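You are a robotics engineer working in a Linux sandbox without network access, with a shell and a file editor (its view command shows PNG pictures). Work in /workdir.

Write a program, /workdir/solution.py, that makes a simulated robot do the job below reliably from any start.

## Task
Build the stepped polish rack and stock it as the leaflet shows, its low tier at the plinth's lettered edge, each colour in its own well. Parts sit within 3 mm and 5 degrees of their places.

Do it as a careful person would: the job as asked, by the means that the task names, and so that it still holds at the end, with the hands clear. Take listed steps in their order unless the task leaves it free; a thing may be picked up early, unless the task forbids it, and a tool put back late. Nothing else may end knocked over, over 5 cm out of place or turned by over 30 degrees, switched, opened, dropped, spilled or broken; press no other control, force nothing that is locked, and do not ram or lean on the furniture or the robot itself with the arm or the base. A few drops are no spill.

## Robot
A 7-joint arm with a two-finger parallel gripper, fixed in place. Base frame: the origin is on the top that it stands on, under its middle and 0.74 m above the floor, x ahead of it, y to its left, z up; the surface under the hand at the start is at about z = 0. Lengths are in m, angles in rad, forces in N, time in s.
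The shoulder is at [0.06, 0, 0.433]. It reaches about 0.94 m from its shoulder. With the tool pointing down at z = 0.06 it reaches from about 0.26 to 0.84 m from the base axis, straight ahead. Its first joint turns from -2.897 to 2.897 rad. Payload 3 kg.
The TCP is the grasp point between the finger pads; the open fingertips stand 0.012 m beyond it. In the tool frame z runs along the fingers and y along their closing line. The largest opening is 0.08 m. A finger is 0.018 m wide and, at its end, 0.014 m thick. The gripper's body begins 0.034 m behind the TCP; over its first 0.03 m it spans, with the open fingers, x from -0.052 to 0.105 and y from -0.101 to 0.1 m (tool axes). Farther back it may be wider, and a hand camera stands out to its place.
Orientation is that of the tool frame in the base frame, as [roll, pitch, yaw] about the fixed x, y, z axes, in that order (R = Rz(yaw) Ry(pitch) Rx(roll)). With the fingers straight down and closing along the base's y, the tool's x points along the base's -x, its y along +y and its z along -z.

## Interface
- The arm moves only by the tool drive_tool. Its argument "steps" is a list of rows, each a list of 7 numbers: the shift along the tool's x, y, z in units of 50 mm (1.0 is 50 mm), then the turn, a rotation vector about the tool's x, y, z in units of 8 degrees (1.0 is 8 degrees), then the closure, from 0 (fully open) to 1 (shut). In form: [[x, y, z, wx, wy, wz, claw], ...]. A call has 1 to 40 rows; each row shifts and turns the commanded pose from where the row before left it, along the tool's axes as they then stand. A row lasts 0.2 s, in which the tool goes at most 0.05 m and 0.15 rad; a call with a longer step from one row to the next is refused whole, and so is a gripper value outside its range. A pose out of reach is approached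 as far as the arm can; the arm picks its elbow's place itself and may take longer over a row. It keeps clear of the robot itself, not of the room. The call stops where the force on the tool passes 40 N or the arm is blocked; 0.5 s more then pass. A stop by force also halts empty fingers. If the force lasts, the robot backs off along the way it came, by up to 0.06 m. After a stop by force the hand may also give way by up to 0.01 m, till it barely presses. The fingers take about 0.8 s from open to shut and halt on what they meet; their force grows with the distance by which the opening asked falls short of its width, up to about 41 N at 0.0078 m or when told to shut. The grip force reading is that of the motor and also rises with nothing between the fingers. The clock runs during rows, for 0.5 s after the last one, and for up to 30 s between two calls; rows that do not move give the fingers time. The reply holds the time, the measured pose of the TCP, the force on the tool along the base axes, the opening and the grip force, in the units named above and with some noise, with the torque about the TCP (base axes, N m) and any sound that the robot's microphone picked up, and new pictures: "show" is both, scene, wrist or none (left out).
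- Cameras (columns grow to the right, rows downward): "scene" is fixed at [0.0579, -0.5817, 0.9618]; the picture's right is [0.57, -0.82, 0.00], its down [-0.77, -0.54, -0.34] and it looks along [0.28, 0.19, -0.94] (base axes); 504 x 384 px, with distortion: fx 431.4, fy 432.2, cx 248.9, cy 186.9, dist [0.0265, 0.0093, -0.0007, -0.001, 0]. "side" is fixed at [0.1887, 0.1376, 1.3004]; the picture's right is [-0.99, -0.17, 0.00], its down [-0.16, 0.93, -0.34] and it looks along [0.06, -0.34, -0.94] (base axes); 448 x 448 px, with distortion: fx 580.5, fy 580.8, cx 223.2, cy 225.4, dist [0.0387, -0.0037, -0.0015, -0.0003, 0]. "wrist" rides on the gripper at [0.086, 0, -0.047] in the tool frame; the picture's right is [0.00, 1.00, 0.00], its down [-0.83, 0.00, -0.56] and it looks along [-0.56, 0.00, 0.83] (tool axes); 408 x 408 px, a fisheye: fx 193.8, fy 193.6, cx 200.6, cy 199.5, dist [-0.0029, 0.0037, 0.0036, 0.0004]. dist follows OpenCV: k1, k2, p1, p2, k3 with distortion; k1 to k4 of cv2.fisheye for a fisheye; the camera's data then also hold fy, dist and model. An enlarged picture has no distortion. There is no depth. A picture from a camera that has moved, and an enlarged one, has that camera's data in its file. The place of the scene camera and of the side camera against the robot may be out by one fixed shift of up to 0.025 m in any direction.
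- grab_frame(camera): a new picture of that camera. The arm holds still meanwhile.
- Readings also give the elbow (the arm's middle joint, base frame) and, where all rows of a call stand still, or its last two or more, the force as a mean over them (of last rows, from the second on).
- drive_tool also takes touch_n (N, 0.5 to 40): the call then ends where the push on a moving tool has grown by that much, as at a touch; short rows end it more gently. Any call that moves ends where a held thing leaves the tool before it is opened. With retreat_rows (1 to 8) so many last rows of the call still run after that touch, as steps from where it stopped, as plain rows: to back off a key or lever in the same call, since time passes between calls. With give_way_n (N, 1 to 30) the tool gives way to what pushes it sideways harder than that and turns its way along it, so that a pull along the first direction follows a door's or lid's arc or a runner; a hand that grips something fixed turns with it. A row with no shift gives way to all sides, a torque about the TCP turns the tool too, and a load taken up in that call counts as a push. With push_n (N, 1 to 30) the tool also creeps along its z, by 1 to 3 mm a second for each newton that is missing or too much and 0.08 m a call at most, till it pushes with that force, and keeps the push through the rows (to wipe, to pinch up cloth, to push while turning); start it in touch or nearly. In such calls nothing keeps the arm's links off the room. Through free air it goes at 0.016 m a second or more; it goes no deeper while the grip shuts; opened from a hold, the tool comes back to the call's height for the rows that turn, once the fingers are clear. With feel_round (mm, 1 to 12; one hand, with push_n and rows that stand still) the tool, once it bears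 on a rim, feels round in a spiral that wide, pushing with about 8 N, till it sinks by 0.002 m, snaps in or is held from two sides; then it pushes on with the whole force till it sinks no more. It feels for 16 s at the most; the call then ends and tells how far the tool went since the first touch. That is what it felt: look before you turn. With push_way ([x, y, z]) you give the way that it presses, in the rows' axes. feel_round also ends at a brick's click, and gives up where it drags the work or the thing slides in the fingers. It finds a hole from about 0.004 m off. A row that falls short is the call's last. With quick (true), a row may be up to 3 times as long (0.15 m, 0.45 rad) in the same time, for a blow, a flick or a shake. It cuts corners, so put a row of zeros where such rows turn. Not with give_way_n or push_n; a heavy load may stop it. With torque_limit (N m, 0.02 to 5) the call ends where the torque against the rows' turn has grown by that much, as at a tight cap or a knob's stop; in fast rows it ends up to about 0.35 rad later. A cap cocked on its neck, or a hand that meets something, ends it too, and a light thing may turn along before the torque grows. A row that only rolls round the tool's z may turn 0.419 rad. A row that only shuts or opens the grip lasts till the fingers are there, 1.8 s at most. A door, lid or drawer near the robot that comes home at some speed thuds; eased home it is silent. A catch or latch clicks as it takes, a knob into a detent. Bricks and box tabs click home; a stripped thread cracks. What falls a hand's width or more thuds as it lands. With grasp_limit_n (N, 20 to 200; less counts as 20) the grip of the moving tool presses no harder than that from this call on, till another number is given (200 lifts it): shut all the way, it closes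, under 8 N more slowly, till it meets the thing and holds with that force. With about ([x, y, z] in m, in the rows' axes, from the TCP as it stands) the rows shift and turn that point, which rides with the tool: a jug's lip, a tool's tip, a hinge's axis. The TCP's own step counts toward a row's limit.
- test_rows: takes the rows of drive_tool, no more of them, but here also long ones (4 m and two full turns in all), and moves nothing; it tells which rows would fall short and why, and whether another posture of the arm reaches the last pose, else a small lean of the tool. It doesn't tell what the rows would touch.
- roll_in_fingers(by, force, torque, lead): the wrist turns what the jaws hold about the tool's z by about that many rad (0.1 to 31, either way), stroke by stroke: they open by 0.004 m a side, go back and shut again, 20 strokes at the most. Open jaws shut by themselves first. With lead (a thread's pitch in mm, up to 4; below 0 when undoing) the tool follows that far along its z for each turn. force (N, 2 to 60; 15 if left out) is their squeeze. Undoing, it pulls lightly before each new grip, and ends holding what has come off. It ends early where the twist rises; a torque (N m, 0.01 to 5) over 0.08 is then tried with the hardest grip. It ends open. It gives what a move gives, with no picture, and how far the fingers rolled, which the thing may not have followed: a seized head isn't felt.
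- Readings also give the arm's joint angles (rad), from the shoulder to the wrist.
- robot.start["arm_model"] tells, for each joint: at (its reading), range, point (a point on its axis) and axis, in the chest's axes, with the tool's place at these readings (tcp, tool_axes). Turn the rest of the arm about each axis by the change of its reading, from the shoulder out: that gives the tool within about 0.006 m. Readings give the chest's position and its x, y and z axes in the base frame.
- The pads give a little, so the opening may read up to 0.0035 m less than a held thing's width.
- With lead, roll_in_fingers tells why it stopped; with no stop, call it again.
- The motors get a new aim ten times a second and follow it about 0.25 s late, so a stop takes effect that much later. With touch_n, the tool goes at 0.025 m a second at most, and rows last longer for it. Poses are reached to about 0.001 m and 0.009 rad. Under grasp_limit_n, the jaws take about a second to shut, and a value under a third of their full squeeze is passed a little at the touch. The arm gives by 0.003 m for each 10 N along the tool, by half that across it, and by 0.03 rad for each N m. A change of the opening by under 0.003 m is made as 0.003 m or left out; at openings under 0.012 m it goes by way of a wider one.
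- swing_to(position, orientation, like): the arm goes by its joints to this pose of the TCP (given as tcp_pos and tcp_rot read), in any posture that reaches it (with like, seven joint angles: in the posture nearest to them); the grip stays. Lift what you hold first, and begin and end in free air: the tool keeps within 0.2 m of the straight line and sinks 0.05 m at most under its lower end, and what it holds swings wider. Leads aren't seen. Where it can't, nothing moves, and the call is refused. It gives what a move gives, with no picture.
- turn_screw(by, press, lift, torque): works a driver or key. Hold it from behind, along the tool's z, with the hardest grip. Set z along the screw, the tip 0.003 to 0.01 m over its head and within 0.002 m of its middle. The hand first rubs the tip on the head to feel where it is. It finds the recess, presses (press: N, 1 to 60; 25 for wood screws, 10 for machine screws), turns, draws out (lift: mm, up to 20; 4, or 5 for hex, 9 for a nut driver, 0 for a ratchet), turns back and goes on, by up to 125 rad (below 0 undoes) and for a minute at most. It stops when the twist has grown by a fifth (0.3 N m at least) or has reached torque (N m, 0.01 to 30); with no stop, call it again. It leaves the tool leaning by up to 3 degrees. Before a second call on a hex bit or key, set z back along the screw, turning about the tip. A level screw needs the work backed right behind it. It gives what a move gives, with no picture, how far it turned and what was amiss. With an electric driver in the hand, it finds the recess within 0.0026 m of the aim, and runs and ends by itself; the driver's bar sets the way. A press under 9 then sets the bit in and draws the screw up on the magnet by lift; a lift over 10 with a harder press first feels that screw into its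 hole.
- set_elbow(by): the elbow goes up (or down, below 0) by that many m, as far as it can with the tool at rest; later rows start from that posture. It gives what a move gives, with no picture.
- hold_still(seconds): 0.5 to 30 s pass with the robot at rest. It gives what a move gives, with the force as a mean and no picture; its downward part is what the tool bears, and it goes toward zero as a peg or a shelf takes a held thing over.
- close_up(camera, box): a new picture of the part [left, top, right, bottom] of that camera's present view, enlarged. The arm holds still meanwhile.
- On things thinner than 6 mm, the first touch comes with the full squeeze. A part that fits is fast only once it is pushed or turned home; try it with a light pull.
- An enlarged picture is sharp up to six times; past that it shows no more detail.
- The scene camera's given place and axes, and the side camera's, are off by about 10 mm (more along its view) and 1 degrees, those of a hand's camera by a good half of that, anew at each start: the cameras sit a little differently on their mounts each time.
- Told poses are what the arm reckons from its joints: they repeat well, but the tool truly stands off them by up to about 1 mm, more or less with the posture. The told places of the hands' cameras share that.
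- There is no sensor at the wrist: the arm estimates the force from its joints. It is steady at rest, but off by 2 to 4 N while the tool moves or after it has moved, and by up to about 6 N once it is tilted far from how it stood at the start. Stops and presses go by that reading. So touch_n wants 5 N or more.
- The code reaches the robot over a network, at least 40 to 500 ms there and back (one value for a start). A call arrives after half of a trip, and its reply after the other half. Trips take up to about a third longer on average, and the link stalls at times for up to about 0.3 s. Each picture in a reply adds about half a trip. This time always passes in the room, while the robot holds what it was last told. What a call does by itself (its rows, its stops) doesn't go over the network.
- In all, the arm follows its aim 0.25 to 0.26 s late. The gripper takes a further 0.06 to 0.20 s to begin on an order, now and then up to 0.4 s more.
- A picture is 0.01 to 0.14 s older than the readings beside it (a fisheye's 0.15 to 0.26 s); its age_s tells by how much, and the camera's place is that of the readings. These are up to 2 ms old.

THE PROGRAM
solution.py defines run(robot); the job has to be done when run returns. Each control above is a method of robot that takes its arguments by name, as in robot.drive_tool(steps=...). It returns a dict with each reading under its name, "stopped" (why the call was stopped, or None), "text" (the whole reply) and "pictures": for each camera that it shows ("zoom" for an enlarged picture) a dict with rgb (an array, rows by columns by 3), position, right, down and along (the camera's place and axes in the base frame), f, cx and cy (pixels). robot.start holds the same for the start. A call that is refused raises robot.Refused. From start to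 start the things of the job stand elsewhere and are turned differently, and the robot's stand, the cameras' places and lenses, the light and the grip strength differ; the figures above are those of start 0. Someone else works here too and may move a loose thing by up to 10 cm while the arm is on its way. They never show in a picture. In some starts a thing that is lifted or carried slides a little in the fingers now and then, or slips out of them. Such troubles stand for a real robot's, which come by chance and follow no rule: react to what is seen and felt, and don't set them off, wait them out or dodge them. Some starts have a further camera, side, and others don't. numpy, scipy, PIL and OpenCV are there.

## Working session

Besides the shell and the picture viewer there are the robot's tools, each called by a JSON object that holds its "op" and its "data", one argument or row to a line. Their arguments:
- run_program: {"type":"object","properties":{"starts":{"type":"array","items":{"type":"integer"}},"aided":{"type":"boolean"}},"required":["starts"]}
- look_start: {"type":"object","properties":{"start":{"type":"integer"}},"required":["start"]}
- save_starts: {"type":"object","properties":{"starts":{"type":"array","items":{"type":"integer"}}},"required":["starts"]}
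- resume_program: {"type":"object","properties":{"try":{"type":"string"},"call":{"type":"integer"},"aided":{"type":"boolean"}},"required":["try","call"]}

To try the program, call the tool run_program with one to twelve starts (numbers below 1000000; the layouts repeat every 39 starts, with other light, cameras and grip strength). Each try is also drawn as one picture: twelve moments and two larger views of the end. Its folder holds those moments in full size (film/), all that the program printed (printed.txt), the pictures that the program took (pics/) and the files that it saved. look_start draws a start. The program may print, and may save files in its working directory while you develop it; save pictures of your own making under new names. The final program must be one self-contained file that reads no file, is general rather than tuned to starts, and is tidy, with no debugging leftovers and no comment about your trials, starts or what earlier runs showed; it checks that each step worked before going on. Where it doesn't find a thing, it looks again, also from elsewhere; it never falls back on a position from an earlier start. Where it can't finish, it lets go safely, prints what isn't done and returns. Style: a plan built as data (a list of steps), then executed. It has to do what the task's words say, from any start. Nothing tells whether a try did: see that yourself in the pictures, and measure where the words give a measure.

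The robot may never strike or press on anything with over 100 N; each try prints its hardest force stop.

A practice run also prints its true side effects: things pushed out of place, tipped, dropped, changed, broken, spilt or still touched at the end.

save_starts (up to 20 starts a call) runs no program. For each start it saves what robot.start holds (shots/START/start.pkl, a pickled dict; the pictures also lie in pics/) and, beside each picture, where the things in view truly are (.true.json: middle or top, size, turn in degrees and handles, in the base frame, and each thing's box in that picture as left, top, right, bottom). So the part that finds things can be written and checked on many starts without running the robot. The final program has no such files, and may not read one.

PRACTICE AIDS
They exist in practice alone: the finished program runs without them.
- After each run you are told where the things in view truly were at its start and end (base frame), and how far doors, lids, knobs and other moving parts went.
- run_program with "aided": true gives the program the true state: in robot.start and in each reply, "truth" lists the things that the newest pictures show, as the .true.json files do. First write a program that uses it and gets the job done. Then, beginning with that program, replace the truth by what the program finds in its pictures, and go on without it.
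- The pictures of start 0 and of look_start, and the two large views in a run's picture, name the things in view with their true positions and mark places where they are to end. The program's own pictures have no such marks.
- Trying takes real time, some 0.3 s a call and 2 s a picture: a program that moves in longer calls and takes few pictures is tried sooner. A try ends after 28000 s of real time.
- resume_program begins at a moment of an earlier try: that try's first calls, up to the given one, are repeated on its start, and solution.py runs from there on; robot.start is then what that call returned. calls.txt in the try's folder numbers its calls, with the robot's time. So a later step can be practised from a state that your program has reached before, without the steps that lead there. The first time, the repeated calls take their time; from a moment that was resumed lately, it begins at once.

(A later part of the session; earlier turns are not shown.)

```bash
cd /workdir; for s in 24 6 1 35 14 17; do echo "=== $s"; grep -v "^   fit\|grip slid\|lowered" runs/022_start$s/log.txt | cut -c1-230; done
```

```text
=== 24
STEP left side #0 t=0
lettering {-1: 1.1330975930149731, 1: 13.659434630281932} 0.994776119402985 missing []
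  take #17 t=70 side  [443.7  238.29  66.  ] w 10 tool z [-0.   -0.17 -0.98] at [ 0. 34. 88.] cost 2.3 0.3 [ 0.69  0.29 -0.1   2.6   0.87  0.21  1.47]
   confirm [0.14 0.64 0.74] 0.93 
   review tier  [0.02 1.17 0.43] 0.98 334
   review tier  [-0.08  0.98  0.51] 0.99 373
   review side  [-0.21  0.47  0.25] 0.87 173
   took w 9.7 F 44.0
   rack share 0.99
   #38 off goal by 1.1 mm 0.003 rad [0.3  0.82 0.7 ] [ 0.36  0.27 -0.04  2.86  0.37  0.18 -0.06]
   #39 drive_tool t=124 F=[-0.3, -0.2, -1.6] w=0.0097 stopped in row 8: the force on the tool changed by as much as was asked; the com at [0.3493, 0.07, 0.0956] []
   #43 off goal by 1.1 mm 0.003 rad [1.1  0.09 0.09] [ 0.44  0.11 -0.16  2.91  0.22  0.29  0.05]
   rack share 0.85
   seated? left side [ 0.09 -0.17 -0.15  1.65 -7.43 -1.91] 0.87 169
STEP right side #45 t=129
  take #45 t=129 side  [394.3  245.63  66.08] w 10 tool z [-0.   -0.17 -0.98] at [ 0. 34. 88.] cost 0.6 0.3 [0.13 0.25 0.47 2.77 0.48 0.04 1.82]
   confirm [-0.48  0.47  0.47] 0.90 
   review tier  [-0.45  1.04  0.46] 0.95 373
   review tier  [-0.63  1.06  0.38] 0.99 373
   took w 9.7 F 44.5
INJECT drop of right side u 0.92 [360.4 -52.3 251.4] #60
PRINT right side: the part slipped out of the fingers
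STEP right side #62 t=150
   rack share 0.80
   seated? right side [-0.16 -0.13 -0.07 15.13  4.93 -6.39] 0.26 434
   review rail  [-0.24 -0.17  0.02] 0.81 296
   review rail  [-0.34  0.84  0.03] 0.60 259
   review rail  [-0.43  0.06 -0.15] 0.75 308
   review bottle red [ 0.84 -0.52 -0.01] 0.74 272
   review bottle yellow [-0.26 -0.57  0.02] 0.69 266
   review bottle blue [-0.08 -0.93  0.08] 0.71 275
   review bottle purple [0.32 0.29 0.54] 0.71 246
   review bottle black [ 0.4  -0.35  0.03] 0.62 406
   guesses [(array([329., -51.,  77.]), np.float64(0.77), 592), (array([329., -51.,  77.]), np.float64(0.77), 593), (array([329., -51.,  77.]), np.float64(0.77), 593), (array([316.,  68.,  99.]), np.float64(0.43), 401), (array([31
   examined [329.09 -51.08  77.35] [0. 0. 1.] 0.84 819
STEP right side #79 t=188
  take #79 t=188 side  [329.09 -51.08  77.35] w 10 tool z [-0.   -0.17 -0.98] at [ 0. 34. 88.] cost 0.1 0.1 [-0.11  0.04 -0.07  2.89 -0.03  0.38 -0.02]
   confirm [-0.13 -0.28 -0.01] 0.92 
   review bottle yellow [-0.21 -1.31  0.  ] 0.71 136
   review bottle black [ 0.36 -0.87 -0.17] 0.71 134
   took w 9.7 F 43.5
   rack share 0.92
   #100 drive_tool t=212 F=[-0.7, -0.4, 0.1] w=0.0097 stopped in row 8: the force on the tool changed by as much as was asked; the com at [0.3501, -0.1003, 0.0956] []
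   #103 off goal by 1.5 mm 0.008 rad [ 1.45  0.12 -0.16] [-0.15  0.21 -0.16  2.87 -0.06  0.22 -0.25]
   #104 off goal by 1.3 mm 0.006 rad [ 1.28 -0.18  0.22] [-0.14  0.12 -0.18  2.89 -0.09  0.29 -0.23]
   #105 off goal by 1.0 mm 0.006 rad [ 0.98 -0.28  0.17] [-0.14  0.12 -0.18  2.89 -0.09  0.29 -0.23]
   rack share 0.81
   seated? right side [-0.31  0.24  0.26  3.82  1.37  0.92] 0.90 169
STEP low tier #106 t=217
  take #106 t=217 tier  [340.76 253.14  15.89] w 67 tool z [ 0. -0. -1.] at [-0.   4.  18.5] cost 0.3 1.4 [ 0.71  0.46 -0.    2.69 -0.1  -0.01 -2.19]
   #107 off goal by 1.0 mm 0.007 rad [ 0.99 -0.08  0.17] [-0.14  0.12 -0.18  2.89 -0.1   0.29 -0.23]
   #108 off goal by 1.5 mm 0.009 rad [1.43 0.02 0.55] [-0.14 -0.1  -0.2   2.92 -0.16  0.48 -0.19]
   confirm [-0.17  1.17  0.31] 0.99 
   review tier  [-0.31  1.36 -0.03] 0.97 228
   took w 63.6 F 44.4
   #121 swing_to REFUSED it found no way there; nothing moved from [0.661, 0.272, 0.044, 2.747, -0.101, 0.122, -2.196] to [-0.464, -0.063, 0.571, 2.79, -1.883, -0.241, -1.58]
   #122 swing_to REFUSED it found no way there; nothing moved from [0.091, 0.101, 0.319, 2.772, -0.972, -0.054, -1.901] to [-0.464, -0.063, 0.571, 2.79, -1.883, -0.241, -1.58]
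INJECT drop of low tier u 1.08 [259.8 -15.5 111.5] #126
PRINT low tier: the part slipped out of the fingers
STEP low tier #128 t=251
   rack share 0.65
   seated? low tier [ 0.88 -0.65  0.4  -1.84 -1.69 -1.03] 0.18 1118
   review bottle red [ 1.01 -0.46  0.21] 0.70 410
   review bottle yellow [-0.03 -1.02 -0.  ] 0.63 408
   review bottle blue [ 0.69 -1.18  0.  ] 0.74 382
   review bottle purple [ 0.93 -0.72  0.16] 0.72 368
   review bottle black [ 0.98 -0.8  -0.28] 0.54 382
   guesses [(array([145., -17.,  26.]), np.float64(0.59), 382), (array([145., -17.,  26.]), np.float64(0.59), 382), (array([146., -22.,  28.]), np.float64(0.58), 382), (array([146., -22.,  28.]), np.float64(0.58), 382), (array([14
   #140 swing_to REFUSED it found no way there; nothing moved from [-0.033, -0.283, -0.049, 2.932, -0.361, 0.78, -0.482] to [0.397, 0.195, 0.125, 2.925, 2.324, -0.033, -1.456]
   #141 swing_to REFUSED it found no way there; nothing moved from [0.286, -0.044, -0.066, 2.93, 0.983, 0.365, -0.969] to [0.397, 0.195, 0.125, 2.925, 2.324, -0.033, -1.456]
   #142 swing_to REFUSED it found no way there; nothing moved from [0.363, 0.075, 0.01, 2.927, 1.665, 0.164, -1.218] to [0.397, 0.195, 0.125, 2.925, 2.324, -0.033, -1.456]
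   #143 off goal by 6.5 mm 0.027 rad [-5.92  2.55 -0.8 ] [ 0.5   0.17  0.05  2.95  2.2   0.   -1.33]
PRINT another viewpoint is needed: the arm falls short (out of reach)
   examined [144.59 -20.23  25.72] [ 0.    0.04 -1.  ] 0.62 310
   TRUTH rack tier [143. -19.   8.] yaw -87.0 tilt 180 [0.0, 0.015] nearest known 18 mm
STEP low tier #157 t=324
PRINT low tier: there is no way to take the part
STEP low tier #157 t=324
PRINT low tier: there is no way to take the part
PRINT Not done: low tier, middle tier, top tier, rail of the low tier, rail of the middle tier, rail of the top tier, red bottle, orange bottle, yellow bottle, green bottle, teal bottle, blue bottle, purple bottle, pink bottle, bl
goal errors (50, 90, 99 %) [[0.48538796854561117, 0.9056208766592833, 1.522891373692625], [3.413028790572094, 5.657426694145737, 9.088616590718193]]
real 619 s, cpu 164, rss 677 MB, clock 328, calls 158
=== 6
STEP left side #0 t=0
lettering {-1: 13.630867630791668, 1: 0.852520185438562} 0.9974476773864216 missing []
  take #17 t=66 side  [439.85 250.26  66.09] w 10 tool z [-0.   -0.17 -0.98] at [ 0. 34. 88.] cost 2.4 0.2 [0.54 0.29 0.05 2.6  0.72 0.18 1.54]
   confirm [0.69 0.02 0.35] 0.91 
   review tier  [0.45 0.51 0.29] 0.99 332
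   review tier  [0.27 0.4  0.25] 0.99 373
   review side  [ 0.19 -0.11 -0.15] 0.82 172
   took w 9.6 F 42.3
   rack share 0.99
   #40 drive_tool t=120 F=[-0.9, -0.1, 0.5] w=0.0096 stopped in row 8: the force on the tool changed by as much as was asked; the com at [0.3454, 0.0783, 0.0954] []
   #43 off goal by 1.0 mm 0.000 rad [ 0.94 -0.22  0.37] [ 0.38  0.2  -0.06  2.89  0.35  0.22  0.05]
   #44 off goal by 1.1 mm 0.002 rad [ 0.96 -0.42  0.17] [ 0.42  0.11 -0.12  2.91  0.26  0.29  0.12]
   rack share 0.90
   seated? left side [-0.09  0.31 -0.14  0.63 -6.43 -6.87] 0.91 169
STEP right side #46 t=125
  take #46 t=125 side  [390.12 254.83  66.31] w 10 tool z [-0.   -0.17 -0.98] at [ 0. 34. 88.] cost 0.5 0.4 [0.14 0.25 0.47 2.76 0.44 0.05 1.81]
   confirm [-0.34 -0.1   0.31] 0.93 
   review tier  [-0.45  0.51  0.14] 0.95 373
   review tier  [-0.54  0.45  0.28] 0.98 373
   took w 9.6 F 42.3
INJECT drop of right side u 0.51 [468.4 237.  305.3] #61
   #62 drive_tool t=144 F=[-0.7, 1.4, -1.9] w=0.0176  at [0.4684, 0.236, 0.3049] ['heard: thud']
PRINT right side: the part slipped out of the fingers
STEP right side #63 t=145
   review tier  [-0.03  0.45 -0.66] 0.82 1119
   review tier  [-0.62  0.5  -0.65] 0.86 934
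   guesses [(array([541., 284.,  10.]), np.float64(0.73), 584), (array([541., 284.,  10.]), np.float64(0.73), 584), (array([541., 284.,  11.]), np.float64(0.73), 584), (array([541., 284.,  11.]), np.float64(0.72), 584), (array([54
   examined [540.62 284.9   11.96] [ 1.   -0.09  0.  ] 0.80 746
   TRUTH stepped side [541. 285.  11.] yaw -71.0 tilt 90 [0.0, 0.023] nearest known 1 mm
STEP right side #80 t=187
PRINT right side: there is no way to take the part
STEP right side #80 t=187
PRINT right side: there is no way to take the part
PRINT Not done: right side, low tier, middle tier, top tier, rail of the low tier, rail of the middle tier, rail of the top tier, red bottle, orange bottle, yellow bottle, green bottle, teal bottle, blue bottle, purple bottle, pin
goal errors (50, 90, 99 %) [[0.5250926118914776, 0.7889462694033651, 1.0478024639470473], [3.168698419638508, 5.499789063729123, 7.330318250784344]]
real 348 s, cpu 86, rss 686 MB, clock 190, calls 81
=== 1
STEP left side #0 t=0
lettering {-1: 16.62278698411132, 1: 1.0665818513488925} 0.9952449865619185 missing []
  take #20 t=97 side  [442.62 143.5   66.  ] w 10 tool z [-0. -0. -1.] at [ 0. 34. 88.] cost 1.4 1.8 [ 0.74  0.24 -0.36  2.72  0.4   0.21  1.82]
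   confirm [0.14 0.61 0.26] 0.93 
   review tier  [-0.03  0.81 -0.37] 0.98 343
   review tier  [ 0.01  0.63 -0.13] 0.97 352
   review side  [-0.06  0.59 -0.1 ] 0.81 188
   took w 9.9 F 32.1
   rack share 0.99
   #42 drive_tool t=164 F=[1.1, -0.8, 0.3] w=0.0099 stopped in row 8: the force on the tool changed by as much as was asked; the com at [0.3409, -0.0358, 0.0951] []
   rack share 0.85
   seated? left side [-0.44  0.13  0.15  3.32 -9.8  -6.31] 0.78 161
STEP right side #48 t=171
  take #48 t=171 side  [394.23 155.84  66.12] w 10 tool z [-0. -0. -1.] at [ 0. 34. 88.] cost 0.9 0.4 [ 0.83  0.17 -0.36  2.85  0.41  0.15  1.89]
   confirm [-0.64  0.68  0.07] 0.93 
   review tier  [-0.69  0.91 -0.43] 0.95 373
   review tier  [-0.91  0.74 -0.45] 0.99 373
   took w 9.9 F 32.1
INJECT drop of right side u -0.13 [384.9 123.4 156.6] #60
PRINT right side: the part slipped out of the fingers
STEP right side #62 t=193
   review tier  [-0.22  0.51  0.31] 0.92 1104
   review tier  [-0.11  0.45  0.39] 0.97 1119
   review tier  [-0.14  0.55  0.41] 0.99 952
STEP right side #71 t=208
  take #71 t=208 side  [393.75 156.53  66.3 ] w 10 tool z [-0. -0. -1.] at [ 0. 34. 88.] cost 1.1 0.4 [ 0.83  0.17 -0.36  2.85  0.4   0.15  1.9 ]
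   confirm [-0.31  0.05  0.13] 0.94 
   review tier  [-0.77  1.   -0.25] 0.95 373
   review tier  [-0.92  0.8  -0.18] 0.98 373
   took w 9.9 F 32.1
   rack share 0.88
   #92 drive_tool t=249 F=[-0.4, 0.0, 3.2] w=0.0099 stopped in row 8: the force on the tool changed by as much as was asked; the com at [0.3541, -0.2058, 0.0955] []
   rack share 0.72
   seated? right side [ 0.61  0.23  0.11 -1.51 -0.21 -4.09] 0.85 161
STEP low tier #98 t=256
  take #98 t=256 tier  [270.43 187.47  16.02] w 47 tool z [ 0. -0. -1.] at [ 0.  0. 13.] cost 2.4 1.3 [ 0.71  0.46  0.02  2.95  0.04 -0.26 -0.62]
   #100 off goal by 1.2 mm 0.005 rad [ 1.12 -0.33 -0.4 ] [-0.55 -0.01 -0.06  2.86  0.02  0.28 -0.7 ]
   confirm [-0.65  1.34 -0.32] 0.99 
   review tier  [-0.35  1.38 -0.63] 0.98 285
   review tier  [-0.87  1.26 -0.08] 0.98 278
   took w 46.7 F 31.4
   #113 swing_to REFUSED it found no way there; nothing moved from [0.56, 0.045, 0.007, 2.585, -0.407, -0.335, -0.784] to [-0.842, 0.201, -0.085, 2.724, -1.993, 0.025, -0.517]
   rack share 0.83
   #123 drive_tool t=298 F=[1.0, -0.4, 2.1] w=0.0467 stopped in row 7: the force on the tool changed by as much as was asked; the com at [0.2631, -0.1284, 0.0546] []
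   rack share 0.70
   seated? low tier [ 0.51  0.17  1.17 -4.74 -0.38 -4.59] 0.99 358
STEP middle tier #130 t=306
  take #130 t=306 tier  [341.9  169.05  16.01] w 47 tool z [ 0. -0. -1.] at [20.  0. 13.] cost 3.1 0.9 [ 0.55  0.46 -0.12  2.86 -0.29 -0.18 -0.59]
   confirm [-0.72  1.32 -0.27] 0.97 
   review tier  [-1.17  1.17  0.06] 0.97 345
   took w 46.7 F 32.1
INJECT drop of middle tier u 0.33 [432.1 104.3 187.2] #145
   #146 drive_tool t=333 F=[1.9, -1.1, 1.3] w=0.0547  at [0.432, 0.1049, 0.1873] ['heard: thud']
PRINT middle tier: the part slipped out of the fingers
STEP middle tier #147 t=335
   guesses [(array([478., 111.,  14.]), np.float64(1.0), 1120), (array([478., 111.,  14.]), np.float64(0.99), 1120), (array([478., 111.,  14.]), np.float64(0.99), 1120), (array([478., 111.,  14.]), np.float64(0.99), 1120), (array(
   examined [478.17 110.79  14.35] [-0.    0.26 -0.97] 0.89 466
   TRUTH rack tier [478. 110.  14.] yaw -104.0 tilt 15 [0.0, 0.028] nearest known 1 mm
STEP middle tier #164 t=394
PRINT middle tier: there is no way to take the part
STEP middle tier #164 t=394
PRINT middle tier: there is no way to take the part
PRINT Not done: middle tier, top tier, rail of the low tier, rail of the middle tier, rail of the top tier, red bottle, orange bottle, yellow bottle, green bottle, teal bottle, blue bottle, purple bottle, pink bottle, black bottle
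goal errors (50, 90, 99 %) [[0.42426406871193006, 0.7416509933373322, 0.988056950730455], [3.4677719006640038, 5.293940752153492, 5.989238576925924]]
real 682 s, cpu 159, rss 727 MB, clock 400, calls 165
=== 35
STEP left side #0 t=0
lettering {-1: 1.0260883391684787, 1: 8.990342362687855} 0.9441981747066492 missing []
  take #17 t=70 side  [438.86 257.88  65.91] w 10 tool z [-0. -0. -1.] at [ 0. 34. 88.] cost 1.5 0.5 [ 0.78  0.31 -0.21  2.57  0.23  0.28  1.84]
   confirm [1.15 0.11 0.22] 0.91 
   review tier  [1.49 0.97 0.45] 0.87 343
   review tier  [0.23 0.86 0.76] 0.72 364
   review side  [-0.11  0.25 -0.25] 0.73 180
   took w 9.6 F 20.7
INJECT drop of left side u 0.19 [456.1 196.2 209.7] #32
   #33 drive_tool t=118 F=[0.7, -2.2, -1.7] w=0.0178  at [0.4566, 0.1961, 0.2095] ['heard: thud']
PRINT left side: the part slipped out of the fingers
STEP left side #34 t=119
   review tier  [1.63 1.3  0.63] 0.89 952
   review tier  [0.13 1.26 0.47] 0.82 999
   review side  [-0.4   0.66  0.16] 0.78 498
   guesses [(array([534., 229.,   5.]), np.float64(0.79), 578), (array([534., 229.,   5.]), np.float64(0.78), 578), (array([534., 229.,   5.]), np.float64(0.78), 578), (array([534., 229.,   5.]), np.float64(0.78), 578), (array([53
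   examined [534.97 229.16   5.28] [ 1.   -0.01 -0.01] 0.69 772
   TRUTH stepped side [535. 230.   5.] yaw 156.0 tilt 90 [0.0, 0.01] nearest known 1 mm
STEP left side #51 t=163
PRINT left side: there is no way to take the part
STEP left side #51 t=163
PRINT left side: there is no way to take the part
PRINT Not done: left side, right side, low tier, middle tier, top tier, rail of the low tier, rail of the middle tier, rail of the top tier, red bottle, orange bottle, yellow bottle, green bottle, teal bottle, blue bottle, purple 
goal errors (50, 90, 99 %) [[0.3716946129613874, 0.6654303719531982, 0.8834751916723617], [3.1378335616218123, 5.70650547739464, 6.865242837678455]]
real 294 s, cpu 84, rss 683 MB, clock 167, calls 52
=== 14
STEP left side #0 t=0
lettering {-1: 1.0099475925370216, 1: 15.283800033271545} 0.9972809035766576 missing []
  take #22 t=97 side  [405.35 156.1   66.1 ] w 10 tool z [-0. -0. -1.] at [ 0. 34. 88.] cost 0.7 0.2 [ 0.47  0.18 -0.1   2.81  0.11  0.16  1.82]
   confirm [-0.12  0.19  0.13] 0.90 
   review tier  [-0.08  0.43  0.04] 0.99 373
   review tier  [0.16 0.5  0.14] 0.94 373
   review side  [0.09 0.32 0.15] 0.83 188
   took w 9.6 F 41.4
   rack share 0.99
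   #44 drive_tool t=152 F=[-0.7, -1.0, 1.0] w=0.0097 stopped in row 6: the force on the tool changed by as much as was asked; the com at [0.4411, -0.1589, 0.1059] []
   rack share 0.89
   seated? left side [-0.54 -0.02 -0.03  2.42 -1.58  0.97] 0.76 193
STEP right side #50 t=157
  take #50 t=157 side  [455.11 156.78  66.05] w 10 tool z [-0.   -0.17 -0.98] at [ 0. 34. 88.] cost 0.6 0.8 [ 0.72  0.28 -0.34  2.61  0.92  0.32  1.07]
   #51 off goal by 1.2 mm 0.000 rad [ 0.06 -1.1   0.49] [-0.39  0.16 -0.01  2.69 -0.1   0.29  1.4 ]
   confirm [0.01 0.08 0.27] 0.92 
   review tier  [-0.04  0.12  0.08] 0.98 373
   review tier  [0.09 0.19 0.13] 0.99 373
   took w 9.6 F 42.0
INJECT drop of right side u 0.20 [445.9  57.5 186.5] #65
PRINT right side: the part slipped out of the fingers
STEP right side #67 t=179
   review tier  [0.45 0.09 0.19] 0.96 1011
   review tier  [0.51 0.07 0.1 ] 0.97 1123
   guesses [(array([439.,  59.,  69.]), np.float64(0.81), 613), (array([439.,  59.,  69.]), np.float64(0.81), 613), (array([439.,  59.,  69.]), np.float64(0.81), 613), (array([439.,  59.,  69.]), np.float64(0.81), 613), (array([44
   examined [438.74  58.33  68.38] [0.   0.03 1.  ] 0.75 668
   TRUTH stepped side [ 446. -125.   71.] yaw 173.0 tilt 5 [0.007, 0.135] nearest known 7 mm
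STEP right side #84 t=225
  take #84 t=225 side  [438.74  58.33  68.38] w 10 tool z [-0.   -0.34 -0.94] at [ 0. 34. 88.] cost 1.2 0.5 [-1.07  0.36  0.96  2.76  0.1   0.21  1.34]
   confirm [-0.14 -0.11  0.1 ] 0.84 
   review tier  [-0.24  0.03 -0.29] 0.99 373
   review tier  [-0.09  0.05 -0.18] 0.96 373
   took w 9.6 F 41.6
   rack share 0.79
   #107 drive_tool t=259 F=[0.5, 1.7, -1.6] w=0.0096 stopped in row 8: the force on the tool changed by as much as was asked; the com at [0.272, -0.1389, 0.0953] []
   rack share 0.53
   seated? right side [ -0.21   0.2   -0.17 -21.28   1.64   5.06] 0.85 148
STEP low tier #113 t=265
  take #113 t=265 tier  [351.1  154.85  16.12] w 47 tool z [ 0. -0. -1.] at [ 0.  0. 13.] cost 2.0 0.3 [ 0.49  0.46 -0.01  2.83 -0.04 -0.14 -1.06]
   confirm [ 0.25  0.29 -0.22] 0.99 
   review tier  [ 0.15  0.17 -0.01] 0.99 300
   review tier  [-0.22  0.29 -0.22] 0.97 360
   took w 46.6 F 42.0
INJECT drop of low tier u 0.86 [375.1 -27.2 124.6] #128
PRINT low tier: the part slipped out of the fingers
STEP low tier #130 t=289
   rack share 0.60
   seated? low tier [ -0.45  -0.07  -0.12 -28.25  15.77  -7.47] 0.11 1058
   review tier  [-0.24 -0.22 -0.12] 0.98 963
   review tier  [-0.19 -0.24 -0.1 ] 0.96 929
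   guesses [(array([358.,  -9.,  18.]), np.float64(0.93), 1119), (array([358.,  -9.,  18.]), np.float64(0.93), 1119), (array([358.,  -9.,  18.]), np.float64(0.93), 1119), (array([358.,  -9.,  18.]), np.float64(0.93), 1119), (array
   examined [358.13  -8.56  17.76] [-0.    0.45  0.89] 0.93 1362
   TRUTH rack tier [358.  -8.  17.] yaw 172.0 tilt 27 [0.0, 0.035] nearest known 1 mm
STEP low tier #147 t=345
  take #147 t=345 tier  [358.13  -8.56  17.76] w 67 tool z [ 0.   -0.14 -0.99] at [-0.    5.67 19.38] cost 0.8 0.5 [ 0.99  0.57 -0.53  2.83  0.76  0.01 -1.7 ]
   confirm [ 0.15 -0.04 -0.11] 0.87 
   took w 63.7 F 41.4
   rack share 0.65
   #171 drive_tool t=380 F=[-0.5, 0.5, 1.2] w=0.0637 stopped in row 4: the force on the tool changed by as much as was asked; the com at [0.3677, -0.0723, 0.0729] []
   #172 off goal by 1.3 mm 0.012 rad [-0.29  1.16  0.43] [-0.62  0.49  0.2   2.84 -0.27 -0.14 -1.61]
   #173 off goal by 1.1 mm 0.012 rad [-0.11  1.04  0.41] [-0.62  0.49  0.2   2.84 -0.27 -0.14 -1.61]
   rack share 0.56
   #177 off goal by 1.1 mm 0.018 rad [ 0.    1.09 -0.2 ] [-0.63  0.48  0.21  2.83 -0.27 -0.11 -1.6 ]
   #178 drive_tool t=388 F=[-1.5, 1.8, -0.5] w=0.0637 stopped in row 7: the force on the tool changed by as much as was asked; the com at [0.3683, -0.0727, 0.0633] []
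   #179 off goal by 1.3 mm 0.006 rad [0.11 1.3  0.28] [-0.58  0.55  0.17  2.81 -0.27 -0.18 -1.61]
   #180 off goal by 1.1 mm 0.010 rad [0.09 1.11 0.28] [-0.57  0.55  0.16  2.81 -0.26 -0.18 -1.61]
   #181 off goal by 1.7 mm 0.010 rad [-0.11  1.63  0.31] [-0.68  0.41  0.26  2.87 -0.29 -0.09 -1.58]
   rack share 0.65
   seated? low tier [-1.31  0.85  1.9  73.82 -1.25 -6.81] 0.98 344
PRINT low tier: the part does not sit right
STEP low tier #184 t=394
   rack share 0.44
   rack share 0.19
   rack share 0.15
   rack share 0.18
   rack share 0.18
   review tier  [ 0.45 -0.46 -0.17] 0.93 657
   guesses [(array([368., -67.,  58.]), np.float64(0.61), 360), (array([368., -67.,  58.]), np.float64(0.61), 360), (array([368., -67.,  59.]), np.float64(0.6), 360), (array([368., -67.,  59.]), np.float64(0.6), 360), (array([414.
   examined [367.71 -68.46  57.19] [-0.    0.05 -1.  ] 0.72 426
   TRUTH rack tier [368. -66.  50.] yaw 172.0 tilt 5 [0.041, 0.06] nearest known 8 mm
STEP low tier #201 t=453
   rack share 0.61
   review rail  [-0.51 -2.06  0.1 ] 0.64 308
   review rail  [-0.38  1.87  0.03] 0.70 255
   review bottle yellow [ 0.04 -0.87 -0.2 ] 0.65 410
   review bottle black [-0.06 -1.75 -0.21] 0.57 404
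   review tier  [-0.45  0.06  0.02] 0.33 272
PRINT low tier: there is no way to take the part
STEP low tier #210 t=470
PRINT low tier: there is no way to take the part
PRINT Not done: low tier, middle tier, top tier, rail of the low tier, rail of the middle tier, rail of the top tier, red bottle, orange bottle, yellow bottle, green bottle, teal bottle, blue bottle, purple bottle, pink bottle, bl
goal errors (50, 90, 99 %) [[0.47542608194373503, 0.7895114062427586, 1.3131645042677271], [3.7337910060497634, 5.8535510268409805, 11.956286624549758]]
real 800 s, cpu 235, rss 725 MB, clock 473, calls 211
=== 17
STEP left side #0 t=0
lettering {-1: 12.12671641362832, 1: 1.1389708870674524} 0.9919865035849852 missing []
  take #20 t=90 side  [384.08 154.29  66.24] w 10 tool z [-0.    0.5  -0.87] at [ 0. 34. 88.] cost 1.7 0.2 [ 0.32  0.22  0.16  2.65 -0.74  0.73 -3.47]
   confirm [ 0.75  0.16 -0.11] 0.77 
   review tier  [1.44 1.27 0.1 ] 0.93 254
   review tier  [1.58 1.54 0.12] 0.93 219
   review side  [ 1.18  0.19 -0.28] 0.85 155
   took w 9.7 F 41.0
   rack share 0.97
   #44 drive_tool t=150 F=[1.5, 2.5, 0.1] w=0.0096 stopped in row 8: the force on the tool changed by as much as was asked; the com at [0.2548, -0.1483, 0.0952] []
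   rack share 0.76
   seated? left side [ 0.43 -0.08  0.01 -3.32  4.58  3.31] 0.77 145
STEP right side #50 t=156
  take #50 t=156 side  [433.6  149.95  66.25] w 10 tool z [-0. -0. -1.] at [ 0. 34. 88.] cost 0.7 0.5 [ 0.51  0.21 -0.16  2.74  0.18  0.19  1.84]
   #51 off goal by 1.1 mm 0.002 rad [0.02 0.69 0.8 ] [-0.53  0.04 -0.18  2.85  0.18  0.78 -3.06]
   confirm [-0.07  0.23  0.41] 0.85 
   review tier  [0.17 0.74 0.1 ] 0.94 373
   review tier  [0.05 0.86 0.08] 0.94 334
   took w 9.6 F 41.0
   rack share 0.94
   #71 drive_tool t=192 F=[-0.2, 1.2, 1.1] w=0.0097 stopped in row 8: the force on the tool changed by as much as was asked; the com at [0.3926, -0.0484, 0.0958] []
   #72 off goal by 1.1 mm 0.002 rad [-1.1  -0.18 -0.2 ] [-0.13  0.39 -0.02  2.83 -0.05 -0.09 -2.3 ]
   #73 off goal by 1.1 mm 0.002 rad [-1.1  -0.18 -0.1 ] [-0.13  0.39 -0.02  2.83 -0.05 -0.09 -2.3 ]
   #74 off goal by 1.1 mm 0.003 rad [-1.01  0.43  0.3 ] [-0.15  0.26 -0.01  2.87 -0.06  0.01 -2.29]
   #75 off goal by 1.3 mm 0.002 rad [-0.97  0.71  0.4 ] [-0.17  0.16  0.01  2.9  -0.06  0.08 -2.29]
   #76 off goal by 1.3 mm 0.002 rad [-1.07  0.51  0.6 ] [-0.17  0.17  0.01  2.9  -0.06  0.08 -2.29]
   rack share 0.79
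   seated? right side [ 0.06  0.38  0.34  4.85 -0.14 -3.88] 0.78 158
STEP low tier #77 t=197
  take #77 t=197 tier  [330.06 158.6   16.59] w 47 tool z [ 0. -0. -1.] at [ 0.  0. 13.] cost 1.9 0.4 [ 0.53  0.45  0.01  2.87  0.02 -0.18 -0.97]
   #78 off goal by 1.3 mm 0.002 rad [-1.07  0.51  0.5 ] [-0.17  0.17  0.01  2.9  -0.06  0.08 -2.29]
   #80 swing ended off by [-0.03  0.    0.09 -0.01  0.24  0.   -0.19]
   confirm [ 0.38  0.63 -0.49] 0.99 
   review tier  [ 0.17  0.62 -0.58] 0.97 297
   review tier  [ 0.15  0.3  -0.34] 0.93 327
   took w 46.6 F 41.4
   #91 swing_to REFUSED it found no way there; nothing moved from [0.593, 0.22, 0.009, 2.936, 0.25, -0.014, -1.133] to [0.513, 0.06, -0.108, 2.828, 0.253, -0.179, -0.601]
   #93 swing ended off by [-0.15  0.01  0.19 -0.01  0.15 -0.   -0.12]
   #93 swing_to REFUSED it found no way there; nothing moved from [0.363, 0.065, 0.08, 2.819, 0.407, -0.183, -0.724] to [-0.261, 0.18, -0.183, 2.813, 0.219, 0.155, 1.858]
   #93 swing_to REFUSED it found no way there; nothing moved from [0.363, 0.065, 0.08, 2.819, 0.407, -0.183, -0.724] to [0.051, 0.122, -0.052, 2.816, 0.313, -0.014, 0.567]
   rack share 0.83
   #104 drive_tool t=231 F=[0.3, 0.9, -2.6] w=0.0466 stopped in row 8: the force on the tool changed by as much as was asked; the com at [0.3731, -0.1663, 0.055] []
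   #107 off goal by 1.1 mm 0.000 rad [-0.83 -0.68  0.2 ] [-0.45  0.45  0.07  2.75  0.47 -0.06  1.65]
   #108 off goal by 1.7 mm 0.000 rad [-0.88 -1.45 -0.01] [-0.39  0.36  0.01  2.78  0.48 -0.01  1.66]
   rack share 0.83
   seated? low tier [ 0.48 -0.14  0.43  3.79 -0.25  0.48] 0.98 358
STEP middle tier #110 t=237
  take #110 t=237 tier  [256.92 165.    16.7 ] w 47 tool z [ 0.21 -0.   -0.98] at [-15.45   0.    14.61] cost 1.8 1.0 [ 1.24  0.43 -0.25  2.9   0.43  0.02 -0.92]
   confirm [-0.33  0.71 -0.71] 0.99 
   review tier  [-0.52  0.66 -0.47] 0.99 291
   #124 off goal by 1.4 mm 0.004 rad [-0.02  1.15 -0.82] [ 1.23  0.42 -0.26  2.91  0.35  0.01 -0.85]
   took w 46.7 F 40.7
   #125 swing_to REFUSED it found no way there; nothing moved from [1.398, 0.321, -0.433, 2.944, 0.323, 0.093, -0.833] to [0.944, 0.017, -0.619, 2.767, 0.72, -0.231, -0.3]
   #127 swing_to REFUSED it found no way there; nothing moved from [0.785, 0.014, -0.466, 2.768, 0.71, -0.232, -0.3] to [-0.421, 0.061, 0.095, 2.9, 1.236, 0.174, 0.97]
   #127 swing_to REFUSED it found no way there; nothing moved from [0.785, 0.014, -0.466, 2.768, 0.71, -0.232, -0.3] to [0.182, 0.038, -0.186, 2.834, 0.973, -0.029, 0.335]
INJECT drop of middle tier u 1.10 [ 336.3 -142.6  142.6] #131
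PRINT middle tier: the part slipped out of the fingers
STEP middle tier #133 t=270
   rack share 0.36
   rack share 0.36
   rack share 0.11
   rack share 0.11
   rack share 0.09
   review rail  [-0.45 -0.07 -0.01] 0.55 303
   review rail  [-0.72 -1.03 -0.18] 0.67 309
   review rail  [-0.32  0.09  0.05] 0.67 307
   review bottle yellow [-0.4  -0.95 -0.1 ] 0.54 272
   review bottle blue [-0.23 -2.12 -0.2 ] 0.72 126
   review bottle black [ 0.21 -1.02 -0.15] 0.55 268
   guesses [(array([ 370., -165.,   73.]), np.float64(0.84), 382), (array([ 370., -165.,   73.]), np.float64(0.84), 382), (array([ 370., -165.,   73.]), np.float64(0.84), 382), (array([ 370., -165.,   73.]), np.float64(0.84), 382)
   examined [ 370.   -164.18   72.77] [-0.    0.44 -0.9 ] 0.86 463
   TRUTH rack tier [ 370. -164.   73.] yaw 36.0 tilt 27 [0.056, 0.091] nearest known 0 mm
STEP middle tier #150 t=327
   rack share 0.66
   review rail  [-0.03  3.02 -0.09] 0.58 386
   review rail  [0.3  1.05 0.02] 0.55 441
   review bottle yellow [-0.63 -2.07 -0.33] 0.58 274
   review bottle blue [ 0.73 -2.17 -0.22] 0.57 305
   review bottle purple [-0.53 -1.49 -0.08] 0.65 268
   review bottle black [-0.09 -3.44 -0.1 ] 0.61 271
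   review tier  [ 0.07  0.09 -0.1 ] 0.61 381
PRINT middle tier: there is no way to take the part
STEP middle tier #159 t=344
PRINT middle tier: there is no way to take the part
PRINT Not done: middle tier, top tier, rail of the low tier, rail of the middle tier, rail of the top tier, red bottle, orange bottle, yellow bottle, green bottle, teal bottle, blue bottle, purple bottle, pink bottle, black bottle
goal errors (50, 90, 99 %) [[0.4456977398089154, 0.9334150634976813, 1.4071572397119152], [3.837728449216421, 5.575292238769738, 7.676542568486354]]
real 651 s, cpu 166, rss 726 MB, clock 347, calls 160
```

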